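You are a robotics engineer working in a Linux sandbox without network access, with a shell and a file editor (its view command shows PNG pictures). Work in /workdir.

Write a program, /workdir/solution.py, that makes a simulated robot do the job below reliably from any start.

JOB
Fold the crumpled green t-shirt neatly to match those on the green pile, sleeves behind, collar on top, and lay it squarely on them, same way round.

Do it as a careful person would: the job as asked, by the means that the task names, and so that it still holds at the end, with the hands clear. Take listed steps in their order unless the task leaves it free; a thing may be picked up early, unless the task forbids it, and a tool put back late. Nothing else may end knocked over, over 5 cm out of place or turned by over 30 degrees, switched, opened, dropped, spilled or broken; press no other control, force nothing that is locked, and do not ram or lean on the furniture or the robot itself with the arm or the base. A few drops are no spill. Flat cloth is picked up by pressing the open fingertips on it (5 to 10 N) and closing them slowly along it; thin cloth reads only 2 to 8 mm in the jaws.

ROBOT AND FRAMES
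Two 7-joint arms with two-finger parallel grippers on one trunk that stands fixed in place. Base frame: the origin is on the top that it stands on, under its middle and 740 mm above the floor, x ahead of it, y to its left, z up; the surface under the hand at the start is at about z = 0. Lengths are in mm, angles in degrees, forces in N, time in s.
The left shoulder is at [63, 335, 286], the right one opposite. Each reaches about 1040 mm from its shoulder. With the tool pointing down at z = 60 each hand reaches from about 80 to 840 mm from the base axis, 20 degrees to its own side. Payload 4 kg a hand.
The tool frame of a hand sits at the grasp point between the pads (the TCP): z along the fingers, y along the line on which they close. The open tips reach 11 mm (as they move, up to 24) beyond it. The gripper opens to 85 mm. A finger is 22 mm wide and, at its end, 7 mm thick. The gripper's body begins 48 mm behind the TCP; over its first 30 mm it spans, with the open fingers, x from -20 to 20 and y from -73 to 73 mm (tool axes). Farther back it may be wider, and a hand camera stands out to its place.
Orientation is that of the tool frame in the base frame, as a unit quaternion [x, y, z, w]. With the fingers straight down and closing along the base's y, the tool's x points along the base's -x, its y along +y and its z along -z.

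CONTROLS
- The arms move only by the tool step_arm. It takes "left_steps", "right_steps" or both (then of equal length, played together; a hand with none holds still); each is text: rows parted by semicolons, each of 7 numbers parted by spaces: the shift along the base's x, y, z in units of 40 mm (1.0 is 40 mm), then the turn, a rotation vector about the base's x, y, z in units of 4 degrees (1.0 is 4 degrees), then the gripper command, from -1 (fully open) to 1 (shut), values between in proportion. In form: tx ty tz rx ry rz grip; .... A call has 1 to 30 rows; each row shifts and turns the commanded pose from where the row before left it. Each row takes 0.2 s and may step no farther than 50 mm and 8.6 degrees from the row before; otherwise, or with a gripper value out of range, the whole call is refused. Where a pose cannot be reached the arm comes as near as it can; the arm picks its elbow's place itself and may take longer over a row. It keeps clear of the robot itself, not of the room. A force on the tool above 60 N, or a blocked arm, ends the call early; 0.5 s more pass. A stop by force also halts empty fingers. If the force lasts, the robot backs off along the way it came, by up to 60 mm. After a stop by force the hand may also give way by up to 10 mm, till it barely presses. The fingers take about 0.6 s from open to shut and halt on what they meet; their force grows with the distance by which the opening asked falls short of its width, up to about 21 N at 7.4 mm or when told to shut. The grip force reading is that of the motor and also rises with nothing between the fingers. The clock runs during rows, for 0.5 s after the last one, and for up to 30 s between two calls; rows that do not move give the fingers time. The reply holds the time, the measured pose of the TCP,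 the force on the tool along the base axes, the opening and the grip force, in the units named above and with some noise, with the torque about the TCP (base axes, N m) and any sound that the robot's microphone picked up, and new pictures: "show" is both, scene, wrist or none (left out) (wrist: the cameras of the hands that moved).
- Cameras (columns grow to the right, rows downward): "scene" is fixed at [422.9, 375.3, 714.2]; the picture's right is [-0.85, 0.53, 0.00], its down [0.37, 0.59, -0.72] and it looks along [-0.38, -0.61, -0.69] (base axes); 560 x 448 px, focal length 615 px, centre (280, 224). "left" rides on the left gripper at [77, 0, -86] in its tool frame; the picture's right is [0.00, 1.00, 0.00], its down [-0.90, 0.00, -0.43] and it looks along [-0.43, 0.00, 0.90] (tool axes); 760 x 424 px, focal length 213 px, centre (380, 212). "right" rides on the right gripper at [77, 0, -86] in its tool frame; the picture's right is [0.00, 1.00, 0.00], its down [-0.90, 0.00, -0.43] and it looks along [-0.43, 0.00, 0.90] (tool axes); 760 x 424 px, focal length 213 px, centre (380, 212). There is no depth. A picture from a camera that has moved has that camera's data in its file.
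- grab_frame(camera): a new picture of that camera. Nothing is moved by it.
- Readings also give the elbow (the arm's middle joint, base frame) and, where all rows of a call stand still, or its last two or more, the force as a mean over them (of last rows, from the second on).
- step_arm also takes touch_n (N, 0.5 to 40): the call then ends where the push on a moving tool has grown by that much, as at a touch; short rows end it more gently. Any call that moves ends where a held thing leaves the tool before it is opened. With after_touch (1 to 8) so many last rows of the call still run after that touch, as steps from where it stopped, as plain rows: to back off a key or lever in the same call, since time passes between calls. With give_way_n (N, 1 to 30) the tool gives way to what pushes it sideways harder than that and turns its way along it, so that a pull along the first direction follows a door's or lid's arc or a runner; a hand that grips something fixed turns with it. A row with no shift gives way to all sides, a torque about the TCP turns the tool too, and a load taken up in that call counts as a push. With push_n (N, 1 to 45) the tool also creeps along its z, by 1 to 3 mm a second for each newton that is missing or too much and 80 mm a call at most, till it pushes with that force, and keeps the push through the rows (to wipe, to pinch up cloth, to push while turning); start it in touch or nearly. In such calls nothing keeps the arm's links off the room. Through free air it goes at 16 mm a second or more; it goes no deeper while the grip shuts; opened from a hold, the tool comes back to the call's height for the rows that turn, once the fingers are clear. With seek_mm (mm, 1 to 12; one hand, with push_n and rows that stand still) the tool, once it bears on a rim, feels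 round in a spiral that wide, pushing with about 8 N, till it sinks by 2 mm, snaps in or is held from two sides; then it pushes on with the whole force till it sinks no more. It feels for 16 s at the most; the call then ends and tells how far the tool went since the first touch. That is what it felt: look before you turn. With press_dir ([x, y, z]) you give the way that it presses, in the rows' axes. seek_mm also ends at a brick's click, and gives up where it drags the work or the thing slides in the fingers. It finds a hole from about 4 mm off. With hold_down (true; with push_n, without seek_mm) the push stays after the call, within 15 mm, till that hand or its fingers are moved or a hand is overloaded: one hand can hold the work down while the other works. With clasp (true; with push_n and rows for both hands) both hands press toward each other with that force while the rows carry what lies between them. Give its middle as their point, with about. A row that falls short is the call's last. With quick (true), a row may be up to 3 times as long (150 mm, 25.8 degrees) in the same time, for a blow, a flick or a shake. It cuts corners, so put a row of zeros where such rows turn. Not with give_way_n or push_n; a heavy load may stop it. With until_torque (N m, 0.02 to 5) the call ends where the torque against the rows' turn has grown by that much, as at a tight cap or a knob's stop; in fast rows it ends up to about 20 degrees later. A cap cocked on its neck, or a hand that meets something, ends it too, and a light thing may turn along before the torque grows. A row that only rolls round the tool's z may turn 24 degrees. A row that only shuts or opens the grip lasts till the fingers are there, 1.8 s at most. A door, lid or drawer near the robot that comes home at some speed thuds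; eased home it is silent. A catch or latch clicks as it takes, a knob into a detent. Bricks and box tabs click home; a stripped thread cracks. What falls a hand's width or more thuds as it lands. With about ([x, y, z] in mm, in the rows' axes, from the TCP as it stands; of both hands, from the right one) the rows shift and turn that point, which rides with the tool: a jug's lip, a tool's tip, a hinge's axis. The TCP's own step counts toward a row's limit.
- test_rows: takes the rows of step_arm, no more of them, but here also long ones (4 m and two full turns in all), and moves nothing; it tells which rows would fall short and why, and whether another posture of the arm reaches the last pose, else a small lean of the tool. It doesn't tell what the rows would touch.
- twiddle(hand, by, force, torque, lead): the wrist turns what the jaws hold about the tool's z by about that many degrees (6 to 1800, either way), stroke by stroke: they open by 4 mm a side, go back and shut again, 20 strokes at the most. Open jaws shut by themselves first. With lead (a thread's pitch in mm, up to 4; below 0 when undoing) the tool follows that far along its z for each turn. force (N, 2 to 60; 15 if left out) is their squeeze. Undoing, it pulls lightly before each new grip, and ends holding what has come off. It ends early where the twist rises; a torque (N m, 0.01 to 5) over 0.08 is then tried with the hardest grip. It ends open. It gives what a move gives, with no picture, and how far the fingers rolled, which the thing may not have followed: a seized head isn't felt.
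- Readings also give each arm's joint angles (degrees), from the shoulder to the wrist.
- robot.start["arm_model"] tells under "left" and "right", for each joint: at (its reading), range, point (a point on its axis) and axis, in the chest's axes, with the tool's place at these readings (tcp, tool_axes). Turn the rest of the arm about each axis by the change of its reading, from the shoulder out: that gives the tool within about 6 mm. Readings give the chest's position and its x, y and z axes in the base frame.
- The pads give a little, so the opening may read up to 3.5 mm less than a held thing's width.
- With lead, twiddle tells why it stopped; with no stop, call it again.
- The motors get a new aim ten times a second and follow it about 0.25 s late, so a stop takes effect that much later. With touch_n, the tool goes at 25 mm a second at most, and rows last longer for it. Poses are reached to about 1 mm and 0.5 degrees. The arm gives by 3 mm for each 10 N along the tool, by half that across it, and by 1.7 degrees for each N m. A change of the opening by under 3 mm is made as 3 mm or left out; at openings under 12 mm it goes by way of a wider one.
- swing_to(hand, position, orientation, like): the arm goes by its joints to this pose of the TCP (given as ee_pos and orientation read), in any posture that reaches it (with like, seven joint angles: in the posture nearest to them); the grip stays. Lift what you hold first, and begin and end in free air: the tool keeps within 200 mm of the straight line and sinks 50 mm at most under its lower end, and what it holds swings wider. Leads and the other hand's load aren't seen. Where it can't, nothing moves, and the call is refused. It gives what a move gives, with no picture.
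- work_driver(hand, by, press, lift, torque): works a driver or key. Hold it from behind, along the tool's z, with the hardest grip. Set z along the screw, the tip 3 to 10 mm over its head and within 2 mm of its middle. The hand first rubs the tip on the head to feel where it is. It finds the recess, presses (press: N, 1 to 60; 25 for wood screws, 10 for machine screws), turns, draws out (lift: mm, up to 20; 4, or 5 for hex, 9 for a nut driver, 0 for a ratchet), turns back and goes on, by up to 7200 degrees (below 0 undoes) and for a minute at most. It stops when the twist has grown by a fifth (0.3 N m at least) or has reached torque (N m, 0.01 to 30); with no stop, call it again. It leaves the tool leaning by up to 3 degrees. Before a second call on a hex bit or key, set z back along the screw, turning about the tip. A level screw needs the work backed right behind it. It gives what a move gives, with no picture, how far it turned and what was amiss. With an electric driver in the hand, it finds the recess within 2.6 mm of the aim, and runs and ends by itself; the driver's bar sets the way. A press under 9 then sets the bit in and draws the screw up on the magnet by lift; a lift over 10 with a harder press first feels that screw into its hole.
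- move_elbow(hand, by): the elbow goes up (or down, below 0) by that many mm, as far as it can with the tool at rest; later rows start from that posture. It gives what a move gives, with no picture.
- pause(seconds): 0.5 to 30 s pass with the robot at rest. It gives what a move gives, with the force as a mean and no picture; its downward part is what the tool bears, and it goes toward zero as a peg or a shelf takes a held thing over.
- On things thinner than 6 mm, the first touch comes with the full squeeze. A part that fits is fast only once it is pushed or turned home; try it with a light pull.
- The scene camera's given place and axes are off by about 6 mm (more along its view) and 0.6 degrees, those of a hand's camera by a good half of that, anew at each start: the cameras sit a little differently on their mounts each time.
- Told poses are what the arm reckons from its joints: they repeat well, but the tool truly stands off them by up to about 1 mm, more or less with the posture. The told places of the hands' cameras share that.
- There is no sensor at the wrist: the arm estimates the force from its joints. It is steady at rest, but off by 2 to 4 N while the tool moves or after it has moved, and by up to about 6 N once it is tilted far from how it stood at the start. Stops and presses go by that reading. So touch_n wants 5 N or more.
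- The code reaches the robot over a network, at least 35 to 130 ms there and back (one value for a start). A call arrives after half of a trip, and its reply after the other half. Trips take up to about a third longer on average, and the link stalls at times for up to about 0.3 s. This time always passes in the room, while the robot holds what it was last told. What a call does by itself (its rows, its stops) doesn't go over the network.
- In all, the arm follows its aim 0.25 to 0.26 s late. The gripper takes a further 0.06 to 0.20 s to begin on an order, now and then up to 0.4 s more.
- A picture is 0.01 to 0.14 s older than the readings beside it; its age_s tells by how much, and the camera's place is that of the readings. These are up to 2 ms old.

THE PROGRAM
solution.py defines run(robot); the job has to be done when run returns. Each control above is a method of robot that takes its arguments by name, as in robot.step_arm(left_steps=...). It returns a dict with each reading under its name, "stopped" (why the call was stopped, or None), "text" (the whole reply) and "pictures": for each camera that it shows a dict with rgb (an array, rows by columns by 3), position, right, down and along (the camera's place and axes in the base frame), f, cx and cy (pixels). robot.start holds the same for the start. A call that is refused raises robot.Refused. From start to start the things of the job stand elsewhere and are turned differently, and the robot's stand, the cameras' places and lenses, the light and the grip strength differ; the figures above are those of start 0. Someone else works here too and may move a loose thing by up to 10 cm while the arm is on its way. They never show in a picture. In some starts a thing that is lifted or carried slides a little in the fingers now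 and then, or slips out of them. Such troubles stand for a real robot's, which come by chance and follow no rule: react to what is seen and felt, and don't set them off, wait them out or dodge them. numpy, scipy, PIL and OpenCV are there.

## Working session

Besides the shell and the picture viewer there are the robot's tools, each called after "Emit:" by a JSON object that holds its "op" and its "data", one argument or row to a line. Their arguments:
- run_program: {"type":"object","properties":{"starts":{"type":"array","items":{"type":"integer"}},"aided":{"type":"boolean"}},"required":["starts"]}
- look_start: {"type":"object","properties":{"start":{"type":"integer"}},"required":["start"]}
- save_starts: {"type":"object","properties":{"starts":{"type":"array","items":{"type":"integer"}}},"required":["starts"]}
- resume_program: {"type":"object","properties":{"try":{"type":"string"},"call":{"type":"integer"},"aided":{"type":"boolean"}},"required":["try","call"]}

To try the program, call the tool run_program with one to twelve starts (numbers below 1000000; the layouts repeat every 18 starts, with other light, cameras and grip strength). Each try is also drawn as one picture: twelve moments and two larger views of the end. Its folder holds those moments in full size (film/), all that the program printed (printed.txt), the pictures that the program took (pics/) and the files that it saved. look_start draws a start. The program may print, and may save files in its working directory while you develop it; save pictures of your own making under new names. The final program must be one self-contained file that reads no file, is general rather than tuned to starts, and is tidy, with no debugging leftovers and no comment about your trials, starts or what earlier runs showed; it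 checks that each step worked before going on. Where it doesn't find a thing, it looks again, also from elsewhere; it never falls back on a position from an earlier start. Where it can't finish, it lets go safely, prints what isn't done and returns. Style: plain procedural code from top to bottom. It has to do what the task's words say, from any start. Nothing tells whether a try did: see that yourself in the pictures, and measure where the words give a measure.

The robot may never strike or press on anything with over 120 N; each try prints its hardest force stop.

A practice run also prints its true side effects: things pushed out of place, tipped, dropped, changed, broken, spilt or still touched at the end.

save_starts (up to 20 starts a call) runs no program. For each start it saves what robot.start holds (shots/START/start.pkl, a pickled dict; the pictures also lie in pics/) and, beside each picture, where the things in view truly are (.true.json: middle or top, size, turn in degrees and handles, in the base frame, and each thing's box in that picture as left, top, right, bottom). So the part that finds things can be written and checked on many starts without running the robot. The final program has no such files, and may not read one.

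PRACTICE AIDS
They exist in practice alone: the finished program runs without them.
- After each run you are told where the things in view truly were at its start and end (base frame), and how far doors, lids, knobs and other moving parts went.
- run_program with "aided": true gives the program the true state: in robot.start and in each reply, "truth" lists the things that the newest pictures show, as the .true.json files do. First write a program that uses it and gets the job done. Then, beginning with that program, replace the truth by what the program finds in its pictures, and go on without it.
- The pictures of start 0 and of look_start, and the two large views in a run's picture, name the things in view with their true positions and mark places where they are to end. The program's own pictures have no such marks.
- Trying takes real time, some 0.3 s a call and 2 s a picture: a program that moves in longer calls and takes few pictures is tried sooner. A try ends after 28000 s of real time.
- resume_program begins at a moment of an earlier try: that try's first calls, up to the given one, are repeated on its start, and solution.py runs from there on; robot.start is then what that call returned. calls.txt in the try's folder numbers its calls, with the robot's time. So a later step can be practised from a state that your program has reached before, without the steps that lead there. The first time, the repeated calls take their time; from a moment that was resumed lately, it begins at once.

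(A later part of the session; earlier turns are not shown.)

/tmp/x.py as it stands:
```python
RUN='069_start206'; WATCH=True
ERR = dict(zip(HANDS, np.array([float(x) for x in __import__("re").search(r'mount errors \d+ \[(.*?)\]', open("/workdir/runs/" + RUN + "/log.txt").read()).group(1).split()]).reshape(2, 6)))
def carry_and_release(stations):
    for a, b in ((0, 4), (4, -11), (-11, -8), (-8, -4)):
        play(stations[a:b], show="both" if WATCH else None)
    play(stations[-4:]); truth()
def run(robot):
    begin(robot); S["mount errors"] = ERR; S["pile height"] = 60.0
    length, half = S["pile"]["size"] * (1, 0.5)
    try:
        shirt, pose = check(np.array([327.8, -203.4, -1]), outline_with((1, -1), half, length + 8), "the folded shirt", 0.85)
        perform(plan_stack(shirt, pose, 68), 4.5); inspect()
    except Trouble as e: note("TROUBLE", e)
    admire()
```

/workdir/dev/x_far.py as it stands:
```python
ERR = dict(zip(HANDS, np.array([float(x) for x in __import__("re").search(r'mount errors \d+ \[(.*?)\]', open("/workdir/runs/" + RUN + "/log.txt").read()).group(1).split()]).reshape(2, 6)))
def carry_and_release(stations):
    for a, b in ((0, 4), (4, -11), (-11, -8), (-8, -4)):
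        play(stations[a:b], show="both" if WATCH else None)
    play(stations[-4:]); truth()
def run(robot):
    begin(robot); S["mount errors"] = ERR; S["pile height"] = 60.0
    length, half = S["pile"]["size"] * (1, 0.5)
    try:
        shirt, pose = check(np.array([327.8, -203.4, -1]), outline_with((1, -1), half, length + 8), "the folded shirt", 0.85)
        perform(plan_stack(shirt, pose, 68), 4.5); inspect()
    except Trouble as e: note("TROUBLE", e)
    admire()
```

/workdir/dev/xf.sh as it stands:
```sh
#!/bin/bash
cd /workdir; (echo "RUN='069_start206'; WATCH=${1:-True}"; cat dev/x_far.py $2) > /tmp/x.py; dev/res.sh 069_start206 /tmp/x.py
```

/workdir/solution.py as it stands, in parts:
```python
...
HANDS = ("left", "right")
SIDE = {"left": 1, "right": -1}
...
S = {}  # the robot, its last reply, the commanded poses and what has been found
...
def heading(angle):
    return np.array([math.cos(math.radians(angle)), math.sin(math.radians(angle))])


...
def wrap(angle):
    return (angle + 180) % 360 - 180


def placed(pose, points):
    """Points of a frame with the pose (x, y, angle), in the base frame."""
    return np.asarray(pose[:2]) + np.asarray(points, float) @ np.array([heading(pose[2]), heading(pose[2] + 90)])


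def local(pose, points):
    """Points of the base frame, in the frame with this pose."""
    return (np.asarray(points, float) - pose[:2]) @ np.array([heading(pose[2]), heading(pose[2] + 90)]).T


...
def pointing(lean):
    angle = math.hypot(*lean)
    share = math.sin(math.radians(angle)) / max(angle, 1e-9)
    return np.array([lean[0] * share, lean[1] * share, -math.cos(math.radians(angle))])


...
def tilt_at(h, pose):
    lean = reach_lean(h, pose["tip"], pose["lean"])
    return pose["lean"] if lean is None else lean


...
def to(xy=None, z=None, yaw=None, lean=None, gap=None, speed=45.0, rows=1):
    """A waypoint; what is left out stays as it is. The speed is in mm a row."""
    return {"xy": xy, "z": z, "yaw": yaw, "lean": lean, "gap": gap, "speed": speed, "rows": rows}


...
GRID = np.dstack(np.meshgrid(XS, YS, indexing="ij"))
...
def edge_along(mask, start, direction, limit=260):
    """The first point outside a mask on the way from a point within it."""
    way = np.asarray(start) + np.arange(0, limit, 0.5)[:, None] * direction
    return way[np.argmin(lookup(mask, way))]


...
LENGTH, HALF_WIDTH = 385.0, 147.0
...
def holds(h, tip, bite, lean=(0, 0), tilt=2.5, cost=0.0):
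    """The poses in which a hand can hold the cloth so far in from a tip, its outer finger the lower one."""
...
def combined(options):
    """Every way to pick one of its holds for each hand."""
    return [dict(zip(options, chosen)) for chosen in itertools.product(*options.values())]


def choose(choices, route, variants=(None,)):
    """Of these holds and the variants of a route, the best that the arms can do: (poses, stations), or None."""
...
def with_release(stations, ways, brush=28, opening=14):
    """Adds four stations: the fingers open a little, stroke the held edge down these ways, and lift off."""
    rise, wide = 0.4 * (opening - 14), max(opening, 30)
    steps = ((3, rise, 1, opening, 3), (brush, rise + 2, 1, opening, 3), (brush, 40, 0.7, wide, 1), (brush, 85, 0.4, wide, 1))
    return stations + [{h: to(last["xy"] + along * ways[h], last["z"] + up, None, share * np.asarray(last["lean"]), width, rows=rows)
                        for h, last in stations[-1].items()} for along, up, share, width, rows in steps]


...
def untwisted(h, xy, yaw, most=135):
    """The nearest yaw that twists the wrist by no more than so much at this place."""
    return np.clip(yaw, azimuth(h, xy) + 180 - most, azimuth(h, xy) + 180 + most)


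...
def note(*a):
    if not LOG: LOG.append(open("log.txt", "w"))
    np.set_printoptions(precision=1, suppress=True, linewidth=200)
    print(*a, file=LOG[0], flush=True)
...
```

View /workdir/v/a.png

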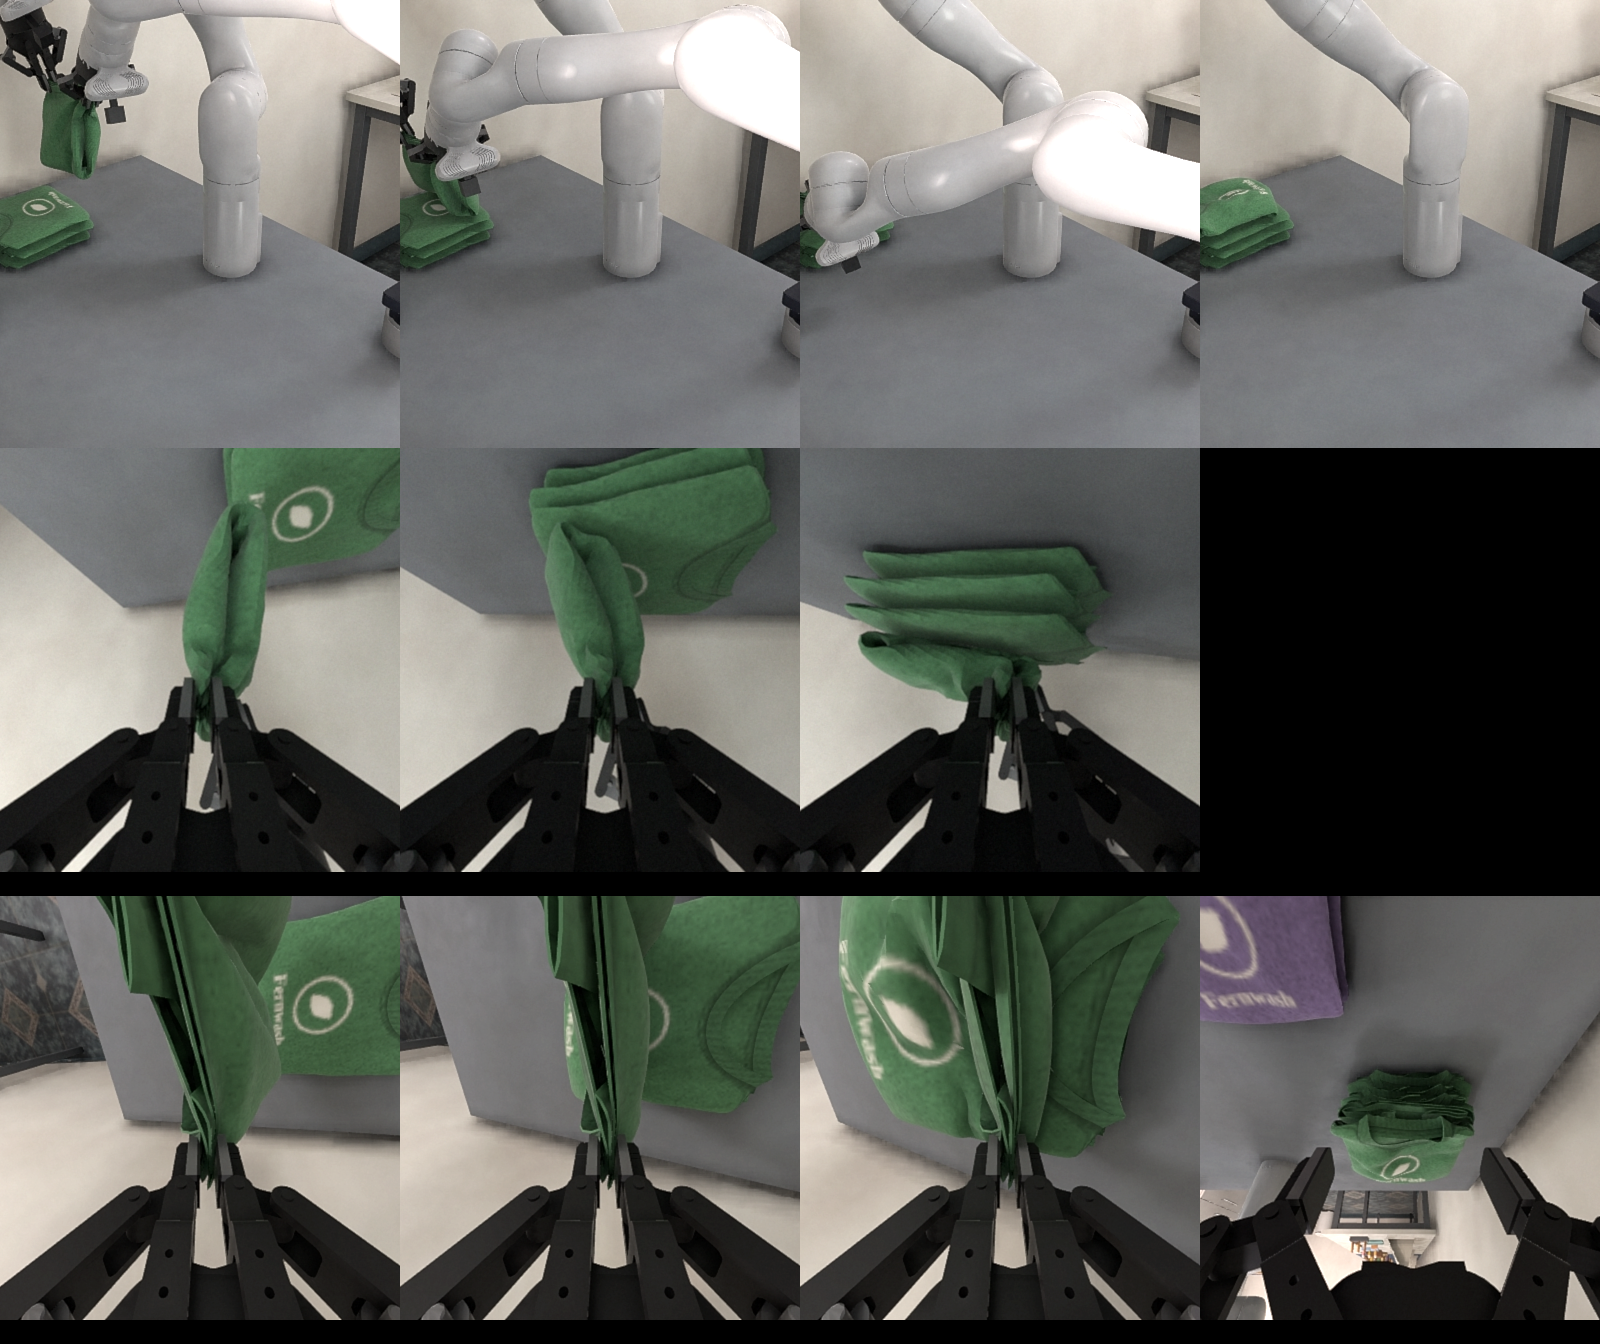

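```bash
cd /workdir; cat dev/ends.py; cat dev/far.py; cat dev/res.sh; tail -30 runs/070*/log.txt; python3 dev/ends.py 069; cat sol/z_debug.py
```

```text
"""top view + scene view of each run's end, true pile outline drawn"""
import os
import sys; sys.path.insert(0,'/workdir/dev')
from viz import *
allr=sorted(glob.glob('runs/*')); last=allr[-1].split('_')[0]
runs=[r for x in (sys.argv[1:] or [last]) for r in sorted(glob.glob(f'runs/{x}*'))]
GY={-482:{0,6,15,17},-432:{1,13},-382:{2,5,11,14},-332:{3,9,10},-632:{4,7,8},-282:{12},-582:{16}}
ims=[]
for r in runs:
    if 'lies on the pile' not in open(r+'/printed.txt').read(): continue
    n=int(r.split('start')[1])%18; c=np.array([334 if n in (2,5,6,11,13,14,16,17) else 284,[y for y in GY if n in GY[y]][0]],float)
    fs=sorted(glob.glob(r+'/pics/*_right.png'),key=lambda f:int(f.split('/')[-1].split('_')[0]))
    dev=os.path.exists(r+'/log.txt')
    p=load(fs[-2])
    im=ortho(p,80,c[0]-135,c[0]+135,c[1]-135,c[1]+135,res=0.75)
    im=np.clip(im*(120/np.median(im[120:240,120:240,1])),0,255).astype(np.uint8)
    cv2.rectangle(im,(int(180-90/.75),int(180-99.5/.75)),(int(180+90/.75),int(180+99.5/.75)),(0,0,255),1)
    cv2.putText(im,r[5:],(100,352),0,.5,(0,255,255),2)
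    s=load(sorted(glob.glob(r+'/pics/*_scene.png'),key=lambda f:int(f.split('/')[-1].split('_')[0]))[-1]) if dev else None
    if dev:
        d=np.array([*c,50])-s['position']
        u,v=[int(s['c'+k]+s['f']*(d@s[a])/(d@s['along'])) for k,a in (('x','right'),('y','down'))]
        big=cv2.copyMakeBorder(s['rgb'][:,:,::-1],300,300,300,300,0)
        side=cv2.resize(big[v+200:v+400,u+200:u+400],(300,300),interpolation=cv2.INTER_CUBIC)
        im=np.hstack([im,cv2.copyMakeBorder(np.clip(side*1.3,0,255).astype(np.uint8),30,im.shape[0]-330,0,0,0)])
    ims.append(im)
sheet(ims,3 if dev else 5,'v/a.png',1980)
import sys; sys.path.insert(0,'/workdir/dev')
from viz import *
r=sorted(glob.glob('/workdir/runs/*'))[-1]
fs=sorted(glob.glob(r+'/pics/*_scene.png'))[1:]; ims=[]
for cam in ('scene','left','right'):
  for f in fs:
    g=f.replace('scene',cam)
    im=cv2.imread(g) if os.path.exists(g) else np.zeros((400,400,3),np.uint8)
    im=im[:,180:580] if cam!='scene' else im[:,80:480]
    ims.append(cv2.convertScaleAbs(im,alpha=1.3))
sheet(ims,len(fs),'/workdir/v/a.png')
#!/bin/bash
# usage: res.sh RUN [extra driver]  -> solution.py that goes on with RUN's maps
cd /workdir; cat dev/g1.py > /tmp/drv.py; cat >> /tmp/drv.py <<EOT
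_begin2 = begin
def begin(robot):
    import pickle
    _begin2(robot); S.update(pickle.load(open("/workdir/runs/$1/maps.pkl", "rb"))); save_maps()
EOT
[ -n "$2" ] && cat $2 >> /tmp/drv.py
dev/mk.sh /tmp/drv.py
   #1 [649s t=282.5] l [399. -62. 400.] y180 l[ 1. -1.] g85.3 F[ 0.  0. -1.] e -15 j 54 29 12 46 -6 104 -46 | r [ 399. -362.  400.] y180 l[-0.  0.] g85.3 F[-1. -1. -0.] e 11 j -19 4 -14 80 1 96 5 |
   truth [[373, -186, 7], [362, -238, 12], [416, -171, 11], [403, -234, 12]] neck [342.0, -209.0, 3.0] open 0.29 top 40.0
CHECK the folded shirt [ 330.3 -203.    -1. ] 0.97 0.947 50:-86/88 110:-85/85 180:-84/84 u -1/203
   chosen 72 -16 26 [(269, array([  5.7, -10.1])), (269, array([5.6, 9.9]))]
   #2 [667s t=296.0] l [ 366. -135.   99.] y269 l[  6. -10.] g62.1 F[-1. -1.  2.] e -70 j 73 38 27 94 -26 43 -124 | r [ 360. -271.  100.] y269 l[ 5. 10.] g67.2 F[0. 1. 1.] e 48 j -22 16 -27 133 -5 26 90 |
   #3 [669s t=297.0] l [ 366. -134.   31.] y269 l[  5. -10.] g62.1 F[-0. -0.  2.] e -66 j 70 44 22 97 -30 34 -120 | r [ 360. -271.   32.] y269 l[ 5. 10.] g67.2 F[-2. -0.  1.] e 60 j -16 28 -21 138 1 9 86 |
   #4 [678s t=299.1] l [ 366. -135.   -1.] y269 l[  6. -10.] g62.1 F[-0. -1.  3.] e -62 j 69 47 20 98 -32 30 -118 | r [ 361. -271.   -2.] y269 l[ 6. 10.] g67.5 F[-1. -0.  2.] e 60 j -13 35 -17 139 2 1 86 |
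   #5 [699s t=301.7] l [ 394. -135.   14.] y269 l[  5. -10.] g8.4 F[-1. -0.  0.] e -64 j 66 47 21 94 -31 34 -117 | r [ 392. -271.   14.] y269 l[ 6. 10.] g8.4 F[-1. -1.  2.] e 61 j -14 33 -19 133 2 9 86 |
   #6 [720s t=304.8] l [ 506. -137.  245.] y269 l[  6. -10.] g8.4 F[-1. -1.  0.] e -55 j 57 41 28 57 -23 75 -122 | r [ 504. -273.  246.] y269 l[ 5. 10.] g8.4 F[ 0. -1.  1.] e 41 j -17 18 -22 94 -3 62 86 |
   #7 [751s t=309.6] l [ 170. -563.  252.] y254 l[-14. -45.] g8.1 F[-1. -3.  0.] e -11 j 77 61 11 30 -43 53 -134 | r [ 169. -697.  246.] y264 l[-17.  -0.] g8.1 F[2. 1. 1.] e 2 j -59 18 2 94 15 76 140 |
   #8 [770s t=312.1] l [ 268. -564.  177.] y260 l[-16. -50.] g8.1 F[-1. -4.  1.] e -0 j 67 69 3 30 -49 48 -123 | r [ 268. -699.  170.] y270 l[-22.  -0.] g8.1 F[-1.  2.  2.] e 6 j -48 32 0 88 17 75 131 |
   #9 [791s t=314.4] l [ 319. -565.   86.] y263 l[-18. -57.] g7.6 F[-0. -3.  1.] e 18 j 59 80 -8 30 -58 41 -105 | r [ 318. -699.   79.] y270 l[-28.  -0.] g8.1 F[0. 2. 5.] e 4 j -41 48 0 81 19 74 122 |
   #10 [807s t=317.2] l [ 374. -565.  171.] y263 l[  3. -51.] g36.5 F[-0. -3.  2.] e -14 j 68 69 12 31 -44 37 -126 | r [ 372. -700.  162.] y270 l[-11.  -0.] g35.9 F[-1. -0.  2.] e 18 j -48 36 -5 80 12 73 128 |
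   truth [[374, -609, 72], [372, -664, 73], [313, -599, 85], [324, -653, 72]] neck [359.0, -633.0, 71.0] open 0.24 top 102.0
   #11 [812s t=322.8] l [341. 333. 299.] y180 l[0. 0.] g85.3 F[-0.  0. -0.] e 24 j 35 -6 33 108 3 76 -4 | r [ 291. -587.  291.] y180 l[-0.  0.] g85.3 F[-2.  1. -0.] e -2 j -40 6 9 99 -1 76 49 |
   #12 [813s t=323.8] l [341. 332. 299.] y180 l[0. 0.] g85.3 F[-0.  0.  0.] e 24 j 35 -6 33 108 3 76 -4 | r [ 292. -677.  290.] y180 l[-0.  0.] g85.3 F[-2.  1.  0.] e -14 j -46 15 13 87 -4 78 60 |
print height 84 0.9396770201360191
INSPECT 84 57 509 535 overhang 4 shift [ -4.7 -10.7] creased 0.0
   #13 [816s t=326.2] l [341. 333. 299.] y180 l[0. 0.] g85.3 F[-0.  0.  0.] e 24 j 35 -6 33 108 3 76 -4 | r [ 291. -631.  231.] y180 l[-0.  0.] g85.3 F[-1. -1.  0.] e -11 j -43 13 12 102 -3 66 55 |
   truth [[374, -609, 72], [372, -664, 73], [313, -599, 85], [324, -653, 72]] neck [359.0, -633.0, 71.0] open 0.24 top 102.0
   #14 [818s t=327.8] l [341. 333. 299.] y180 l[0. 0.] g85.3 F[-0.  0.  0.] e 24 j 35 -6 33 108 3 76 -4 | r [ 442. -631.  150.] y180 l[-25.   0.] g85.3 F[-0. -1. -1.] e -24 j -25 48 11 64 5 90 33 |


import time
T0 = time.time()
LOG = []
def note(*a):
    if not LOG: LOG.append(open("log.txt", "w"))
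    np.set_printoptions(precision=1, suppress=True, linewidth=200)
    print(*a, file=LOG[0], flush=True)
def extra():
    return [l for l in S["reply"]["text"].split("\n") if not l.startswith(("t:", "left_", "right_", "chest", "pictures", "left joints allow", "right joints allow", "truth"))]
def log(tag):
    r = S["reply"]
    S["calls"] = S.get("calls", 0) + 1
    note(f"   #{S['calls']} [{time.time()-T0:.0f}s t={r['t']:.1f}]", *[f"{h[0]} {np.round(measured(h)['tip'])} y{measured(h)['yaw']:.0f} l{np.round(measured(h)['lean'])} g{gap(h)} F{np.round(r[h+'_wrist_force'])} e {elbow_off(h):.0f} j {' '.join(str(round(a)) for a in r[h+'_joint angles'])} |" for h in HANDS])
def truth():
    if not S["reply"].get("truth"): note("   look")
    for o in S["reply"].get("truth") or []:
        if o["name"] == "peg basket":
            at = np.array(o["centre"])
            if np.linalg.norm(at - S.setdefault("basket", at)) > 0.5: note("BASKET", at - S["basket"])
            S["basket"] = at
        if o["name"] == "green t-shirt": note("   truth", np.array(o["own_corners"]).astype(int).tolist(), "neck", o["neck"], "open", o["lies_open"], "top", o["top_z"])
def snap(text, views, z, mask=None, lines=(), dots=()):
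    tot = np.zeros(GRID.shape[:2] + (3,)); w = np.zeros(GRID.shape[:2])
    for h, p in views:
        c, ok = sample(p, GRID, z, .3)
        k = ok / np.linalg.norm(np.dstack([GRID, np.zeros(w.shape)]) - p["position"], axis=2) ** 12
        tot += (np.exp(c) - 4) * k[..., None]; w += k
    im = (tot / np.maximum(w, 1e-60)[..., None]).clip(0, 255).astype(np.uint8)[:, :, ::-1].copy()
    px = lambda P: np.rint((np.asarray(P) - GRID[0, 0])[..., ::-1] / CELL).astype(np.int32)
    if mask is not None: im[mask & ~ndi.binary_erosion(mask)] = (0, 200, 0)
    for l in lines: cv2.polylines(im, [px(l)], False, (0, 0, 255))
    for d in dots: cv2.circle(im, tuple(int(v) for v in px(d)), 3, (0, 255, 255), -1)
    j = int((S["spot"][1] - YS[0]) / CELL) if "spot" in S else 0
    im = im[10:370, max(0, j - 290):j + 210][::-1, ::-1].copy() if "spot" in S else im[::-1, ::-1].copy()
    S["snaps"] = S.get("snaps", 0) + 1
    cv2.putText(im, f"{S['snaps']} #{S.get('calls', 0)} {text}", (4, 16), 0, .55, (255, 255, 0), 2)
    cv2.imwrite(f"snap{S['snaps']:02d}.png", im)
def widths(shirt, pose):
    f = local(pose, GRID[shirt])
    out = []
    for u in (50, 110, 180, 250, 310, 370):
        v = f[abs(f[:, 0] - u) < 4][:, 1]
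        if len(v): out.append(f"{u}:{v.min():.0f}/{v.max():.0f}")
    return " ".join(out) + f" u {f[:,0].min():.0f}/{f[:,0].max():.0f}"
def resurvey(robot):
    """for resumed runs: rebuild the maps (cached per layout)"""
    import pickle, os
    begin(robot)
    key = "/workdir/cache/%s.pkl" % os.getcwd().split("start")[-1]
    note("cwd", os.getcwd())
    yc = (S["pose"]["left"]["tip"][1] + S["pose"]["right"]["tip"][1]) / 2
    S["walls"] = np.minimum(730 - GRID[..., 0], GRID[..., 1] - (yc - 620))
    travel({"left": upright((459, yc + 88), 340), "right": upright((438, yc - 450), 280)}, show="wrist")
    survey()
def admire():
    c = S["pile"]["pose"]
    h = "right"
    views = look_with(h, c[:2] + (10, 0), 230); truth()
    S["spot"] = np.array([c[0], c[1] + 80, 0])
    box = placed(c, np.array([(1, 1), (1, -1), (-1, -1), (-1, 1), (1, 1)]) * S["pile"]["size"] / 2)
    snap("end", views, S["pile"]["top"] + 8, None, [box])
    move([{h: to(c[:2] + (160, 0), 150, 180, (-25, 0))}], show="both")
def elbow_off(h):
    p = measured(h); wrist = p["tip"] - (HAND + TIP) * pointing(p["lean"]); elbow = elbow_over(h, wrist)
    return (np.array(S["reply"][h + "_elbow"]) - elbow)[:2] @ heading(azimuth(h, wrist) + 90 * SIDE[h])
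def cached(robot, name):
    import pickle, os
    f = "/workdir/cache/%s.pkl" % name
    if os.path.exists(f):
        begin(robot); S.update(pickle.load(open(f, "rb")))
    else:
        resurvey(robot); save_maps(f)
def save_maps(f="maps.pkl"):
    import pickle
    pickle.dump({k: S[k] for k in ("walls", "things", "low", "high", "room", "pile", "spot", "middle", "table hue") if k in S}, open(f, "wb"))
_begin = begin
def begin(robot):
    import pickle
    if "arm_model" not in robot.start:
        robot.start["arm_model"] = pickle.load(open("/workdir/shots/0/start.pkl", "rb"))["arm_model"]
    _begin(robot)
def start_no():
    import os
    return os.getcwd().split("start")[-1]
```

View /workdir/v/a.png

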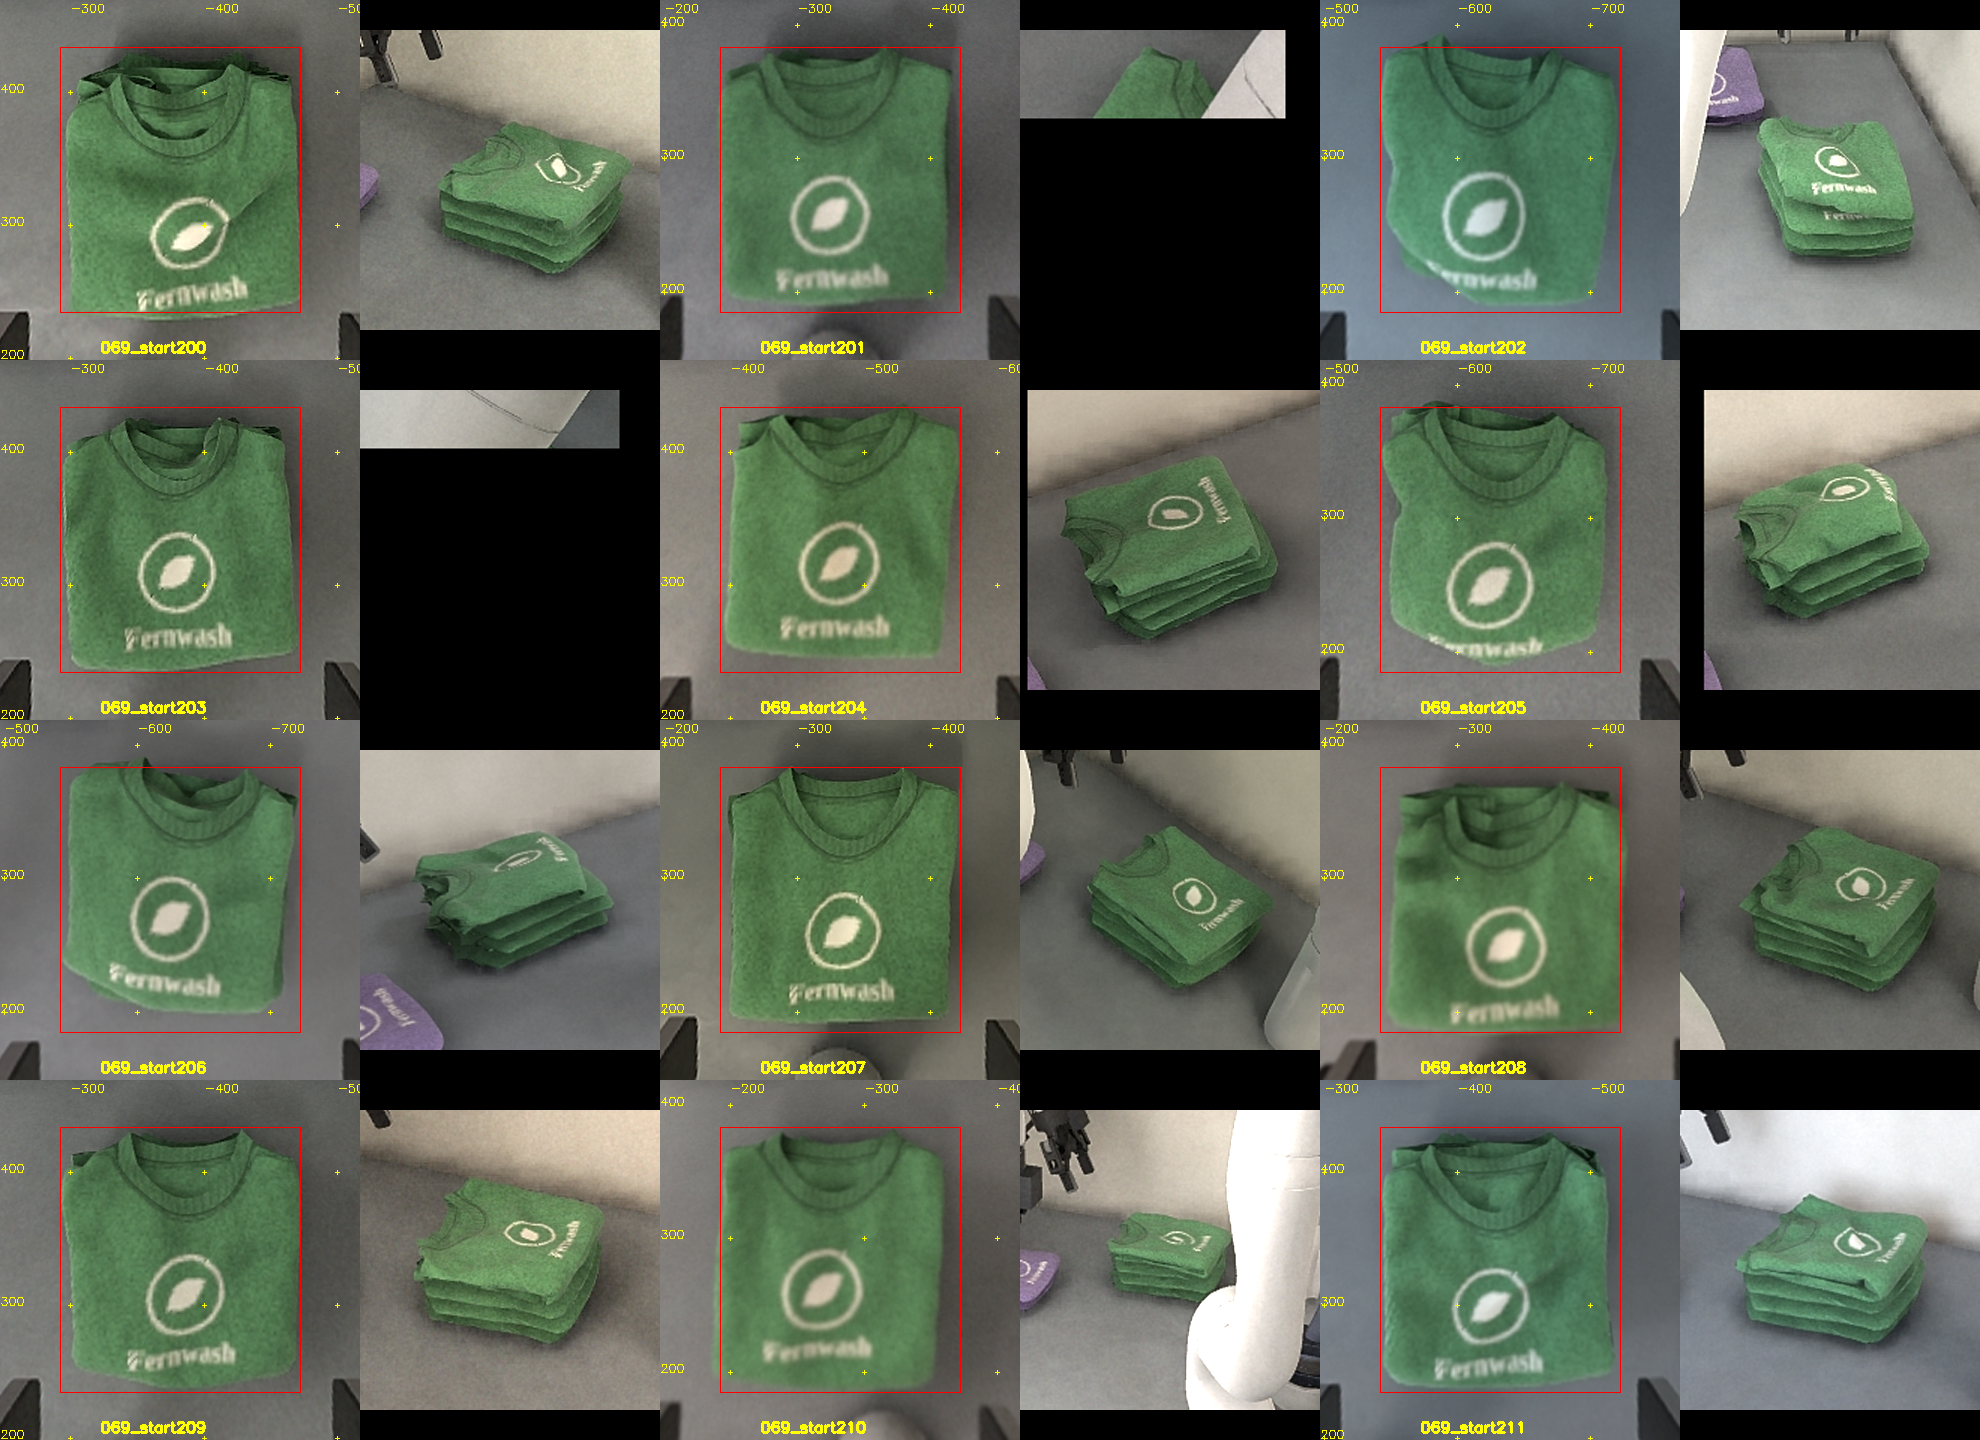

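```bash
cd /workdir; cat > dev/x_var.py <<'EOF'
import os
def claim():
    for i in range(100):
        try:
            os.mkdir(f"/workdir/cache/claim/{i}"); return i
        except FileExistsError: pass
V = dict(nip=10, skew=0, back=28, v=68, drop=0, wide=0, rlean=10)
def stack_route(poses, package, hang, leans):
    pile, top = S["pile"]["pose"], S["pile height"]
    turn = wrap(pile[2] + 180 - package[2])
    held = {h: local(package, p["tip"][:2]) for h, p in poses.items()}
    stations = [{h: to(placed(package, (u + along * hang, v)), up * hang, speed=25) for h, (u, v) in held.items()}
                for along, up in ((0.1, 0.35), (0.4, 0.8), (0.8, 1.15))]
    stations.append({h: to(z=top + hang + 45, rows=3) for h in HANDS})
    way = [(hang / 2, hang + 45, 0.2), (hang + 8, hang + 45, 0.6), (hang + 8, hang, 0.6)]
    way += [(hang * (1 - math.sin(a)), 17 + (hang - 19) * math.cos(a), 0.6 + 0.8 * a / math.pi) for a in np.radians([20, 40, 55, 70, 82, 90])]
    for along, z, t in way:
        stations.append({})
        for h, p in poses.items():
            L = h == "left"
            xy = placed(pile, held[h] * (1, -1) + (along + 2, -V["wide"] * L))
            lean = placed((0, 0, pile[2]), (min(t * leans[h][1], 32), SIDE[h] * leans[h][0]))
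            edge = 11 * abs(pointing(tilt_at(h, {"tip": np.array([*xy, top + z]), "lean": lean})) @ (*heading(pile[2] + 90), 0))
            stations[-1][h] = to(xy, top + z + edge - L * V["drop"] * (z - 17) / hang, untwisted(h, xy, p["yaw"] + turn + L * V["skew"], 157), lean, speed=30 if z > hang else 20, rows=2)
    return with_release(stations, dict.fromkeys(HANDS, -heading(pile[2])), 55, 36)
def plan_stack(shirt, pose, half_span):
    flat = local(pose, GRID[shirt])
    low, high = flat.min(axis=0), flat.max(axis=0)
    package = np.array([*placed(pose, (low + high) / 2), pose[2]])
    options, hang = {h: [] for h in HANDS}, LENGTH - 41 - (high[0] - low[0])
    for h, skew, lean, v in (("left", V["skew"], V["nip"], V["v"]), ("right", 0, V["rlean"], 68)):
        grip, inward = placed(package, ((high[0] - low[0]) / 2 - hang, v * SIDE[h])), pose[2] - skew * SIDE[h]
        edge = edge_along(shirt, grip, -heading(inward)) - 3 * heading(inward)
        bite = np.linalg.norm(grip - edge) + 2
        tilt = math.degrees(7 / (bite + 16))
        options[h] += [p for p in holds(h, (edge, inward), bite, lean * heading(inward - 90 * SIDE[h]), tilt, skew / 3) if p["yaw"] > 200]
    leans = [{"left": (10, V["back"]), "right": (V["rlean"], 28)}]
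    return choose(combined(options), lambda held, lean: stack_route(held, package, hang, lean), leans)
_run = run
def run(robot):
    V.update(VARIANTS[claim()]); note("VARIANT", V); print("lies on the pile", V)
    _run(robot)
EOF
cat > dev/xv.sh <<'EOF'
#!/bin/bash
# usage: xv.sh "[dict(..),..]" WATCH [override]
cd /workdir; rm -rf cache/claim; mkdir -p cache/claim; (echo "VARIANTS=$1"; cat dev/x_var.py $3) > /tmp/xv.py; dev/xf.sh ${2:-False} /tmp/xv.py
EOF
chmod +x dev/xv.sh; dev/xv.sh "[dict(nip=33,v=60,back=12), dict(back=12,drop=14,wide=6)]" True; tail -5 solution.py
```

```text
built
    return choose(combined(options), lambda held, lean: stack_route(held, package, hang, lean), leans)
_run = run
def run(robot):
    V.update(VARIANTS[claim()]); note("VARIANT", V); print("lies on the pile", V)
    _run(robot)
```

Emit:
{"op": "resume_program", "data": {
  "try": "069_start206",
  "call": 94,
  "aided": true
}}

```text
start 206: the program ran to its end; ended at 291 s after 5 calls; force stops 0; side effects: none; picture: runs/071_start206/film.png
truly, at the start (base frame, mm): green t-shirt middle [268.0, -318.0, 22.0], its own corners (two of the hem, then the upper outer ends) [[200.0, -342.0, 17.0], [213.0, -313.0, 2.0], [262.0, -346.0, 1.0], [253.0, -203.0, 1.0]], the middle of its top edge [306.0, -315.0, 4.0], 23% lying open; peg basket middle [575.0, 60.0, 25.0], turned -90.0 degrees; folded purple t-shirt middle [554.0, -496.0, 30.0], turned -89.0 degrees; folded purple t-shirt middle [560.0, -502.0, 10.0], turned -91.0 degrees; folded green t-shirt middle [284.0, -632.0, 51.0], turned -90.0 degrees; folded green t-shirt middle [279.0, -631.0, 30.0], turned -89.0 degrees; folded green t-shirt middle [285.0, -637.0, 10.0], turned -91.0 degrees
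truly, at the end (base frame, mm): green t-shirt middle [442.0, -206.0, 12.0], its own corners (two of the hem, then the upper outer ends) [[373.0, -186.0, 7.0], [362.0, -238.0, 12.0], [416.0, -171.0, 11.0], [403.0, -234.0, 12.0]], the middle of its top edge [342.0, -209.0, 3.0], 29% lying open; folded green t-shirt middle [284.0, -632.0, 51.0], turned -90.0 degrees; folded purple t-shirt middle [554.0, -496.0, 30.0], turned -89.0 degrees; folded green t-shirt middle [279.0, -631.0, 30.0], turned -89.0 degrees; folded purple t-shirt middle [560.0, -502.0, 10.0], turned -91.0 degrees; folded green t-shirt middle [285.0, -637.0, 10.0], turned -91.0 degrees; guest tray middle [305.0, 280.0, 13.0], turned -90.0 degrees; guest soap middle [315.0, 492.0, 26.0], turned -94.0 degrees; guest soap middle [225.0, 460.0, 26.0], turned -99.0 degrees; guest soap middle [315.0, 556.0, 26.0], turned -84.0 degrees; peg basket middle [575.0, 60.0, 25.0], turned -90.0 degrees; guest soap middle [225.0, 588.0, 26.0], turned -79.0 degrees
lies on the pile {'nip': 33, 'skew': 0, 'back': 12, 'v': 60, 'drop': 0, 'wide': 0, 'rlean': 10}
```

Emit:
{"op": "resume_program", "data": {
  "try": "069_start206",
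  "call": 94,
  "aided": true
}}

```text
start 206: the program ran to its end; ended at 291 s after 5 calls; force stops 0; side effects: none; picture: runs/072_start206/film.png
truly, at the start (base frame, mm): green t-shirt middle [268.0, -318.0, 22.0], its own corners (two of the hem, then the upper outer ends) [[200.0, -342.0, 17.0], [213.0, -313.0, 2.0], [262.0, -346.0, 1.0], [253.0, -203.0, 1.0]], the middle of its top edge [306.0, -315.0, 4.0], 23% lying open; peg basket middle [575.0, 60.0, 25.0], turned -90.0 degrees; folded purple t-shirt middle [554.0, -496.0, 30.0], turned -89.0 degrees; folded purple t-shirt middle [560.0, -502.0, 10.0], turned -91.0 degrees; folded green t-shirt middle [284.0, -632.0, 51.0], turned -90.0 degrees; folded green t-shirt middle [279.0, -631.0, 30.0], turned -89.0 degrees; folded green t-shirt middle [285.0, -637.0, 10.0], turned -91.0 degrees
truly, at the end (base frame, mm): green t-shirt middle [442.0, -206.0, 12.0], its own corners (two of the hem, then the upper outer ends) [[373.0, -186.0, 7.0], [362.0, -238.0, 12.0], [416.0, -171.0, 11.0], [403.0, -234.0, 12.0]], the middle of its top edge [342.0, -209.0, 3.0], 29% lying open; folded green t-shirt middle [284.0, -632.0, 51.0], turned -90.0 degrees; folded purple t-shirt middle [554.0, -496.0, 30.0], turned -89.0 degrees; folded green t-shirt middle [279.0, -631.0, 30.0], turned -89.0 degrees; folded purple t-shirt middle [560.0, -502.0, 10.0], turned -91.0 degrees; folded green t-shirt middle [285.0, -637.0, 10.0], turned -91.0 degrees; guest tray middle [305.0, 280.0, 13.0], turned -90.0 degrees; guest soap middle [315.0, 492.0, 26.0], turned -94.0 degrees; guest soap middle [225.0, 460.0, 26.0], turned -99.0 degrees; guest soap middle [315.0, 556.0, 26.0], turned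 -84.0 degrees; peg basket middle [575.0, 60.0, 25.0], turned -90.0 degrees; guest soap middle [225.0, 588.0, 26.0], turned -79.0 degrees
lies on the pile {'nip': 10, 'skew': 0, 'back': 12, 'v': 68, 'drop': 14, 'wide': 6, 'rlean': 10}
```

```bash
cd /workdir; cat runs/071*/log.txt | cut -c1-260; cat runs/072*/log.txt | cut -c1-260
```

```text
VARIANT {'nip': 33, 'skew': 0, 'back': 12, 'v': 60, 'drop': 0, 'wide': 0, 'rlean': 10}
   #1 [5s t=282.5] l [399. -63. 400.] y180 l[ 1. -1.] g85.3 F[ 0.  1. -0.] e -14 j 54 30 12 45 -6 104 -46 | r [ 399. -362.  400.] y180 l[-0.  0.] g85.3 F[-1. -1. -1.] e 11 j -19 4 -14 80 1 96 5 |
   truth [[373, -186, 7], [362, -238, 12], [416, -171, 11], [403, -234, 12]] neck [342.0, -209.0, 3.0] open 0.29 top 40.0
CHECK the folded shirt [ 330.5 -202.7   -1.1] 0.97 0.948 50:-86/88 110:-85/85 180:-84/84 u -1/203
   no plan 0 1
   #2 [9s t=286.2] l [441. 333. 300.] y180 l[ 0. -0.] g85.3 F[ 1. -0.  1.] e -24 j 20 10 26 93 -5 78 6 | r [ 292. -586.  289.] y180 l[-0.  0.] g85.3 F[-0. -0.  2.] e 0 j -43 6 6 99 -1 76 49 |
   #3 [10s t=287.4] l [441. 332. 300.] y180 l[ 0. -0.] g85.3 F[ 1. -0.  1.] e -24 j 21 10 26 93 -4 78 5 | r [ 293. -676.  289.] y180 l[-0.  0.] g85.3 F[-1. -1. -0.] e -4 j -52 16 6 87 -2 78 58 |
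print height 56 0.9910079585667679
INSPECT 56 57 545 535
TROUBLE the shirt does not lie face up on the pile
   #4 [13s t=289.5] l [441. 332. 300.] y180 l[ 0. -0.] g85.3 F[ 1. -0.  1.] e -24 j 21 10 26 93 -4 78 5 | r [ 292. -631.  230.] y180 l[-0.  0.] g85.3 F[-1. -2.  0.] e -2 j -48 13 5 102 -1 66 54 |
   truth [[373, -186, 7], [362, -238, 12], [416, -171, 11], [403, -234, 12]] neck [342.0, -209.0, 3.0] open 0.29 top 40.0
   #5 [16s t=291.1] l [441. 333. 300.] y180 l[0. 0.] g85.3 F[1. 0. 0.] e -24 j 21 10 26 93 -4 78 5 | r [ 443. -631.  150.] y180 l[-25.   0.] g85.3 F[-0.  0. -0.] e -10 j -27 48 6 64 9 90 30 |
VARIANT {'nip': 10, 'skew': 0, 'back': 12, 'v': 68, 'drop': 14, 'wide': 6, 'rlean': 10}
   #1 [4s t=282.5] l [399. -63. 400.] y180 l[ 1. -1.] g85.3 F[ 0.  1. -0.] e -14 j 54 30 12 45 -6 104 -46 | r [ 399. -362.  400.] y180 l[-0.  0.] g85.3 F[-1. -1. -1.] e 11 j -19 4 -14 80 1 96 5 |
   truth [[373, -186, 7], [362, -238, 12], [416, -171, 11], [403, -234, 12]] neck [342.0, -209.0, 3.0] open 0.29 top 40.0
CHECK the folded shirt [ 330.5 -202.7   -1.1] 0.97 0.948 50:-86/88 110:-85/85 180:-84/84 u -1/203
   no plan 0 1
   #2 [8s t=286.1] l [441. 333. 299.] y180 l[ 0. -0.] g84.8 F[ 1. -0.  1.] e -24 j 21 10 26 93 -5 78 6 | r [ 292. -586.  289.] y180 l[-0.  1.] g85.3 F[-0. -1.  2.] e 1 j -43 6 6 99 -1 76 49 |
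   #3 [9s t=287.2] l [441. 333. 300.] y180 l[ 0. -0.] g85.3 F[ 1. -1.  1.] e -24 j 21 10 26 93 -5 78 6 | r [ 292. -677.  290.] y180 l[-0.  0.] g85.3 F[-1. -2.  0.] e -5 j -52 16 6 87 -2 78 58 |
print height 50 0.9906166986166993
INSPECT 50 57 560 535
TROUBLE the shirt does not lie face up on the pile
   #4 [12s t=289.5] l [441. 333. 300.] y180 l[ 0. -0.] g85.3 F[ 1. -0.  1.] e -24 j 21 10 26 93 -5 78 6 | r [ 293. -631.  230.] y180 l[-0.  0.] g85.3 F[-1. -2. -0.] e -2 j -48 13 5 102 -1 66 54 |
   truth [[373, -186, 7], [362, -238, 12], [416, -171, 11], [403, -234, 12]] neck [342.0, -209.0, 3.0] open 0.29 top 40.0
   #5 [14s t=291.0] l [441. 333. 300.] y180 l[ 0. -0.] g85.3 F[ 0. -0.  1.] e -24 j 21 10 26 93 -5 78 6 | r [ 443. -631.  150.] y180 l[-25.   0.] g85.3 F[-1.  0. -0.] e -9 j -27 48 6 64 9 90 30 |
```

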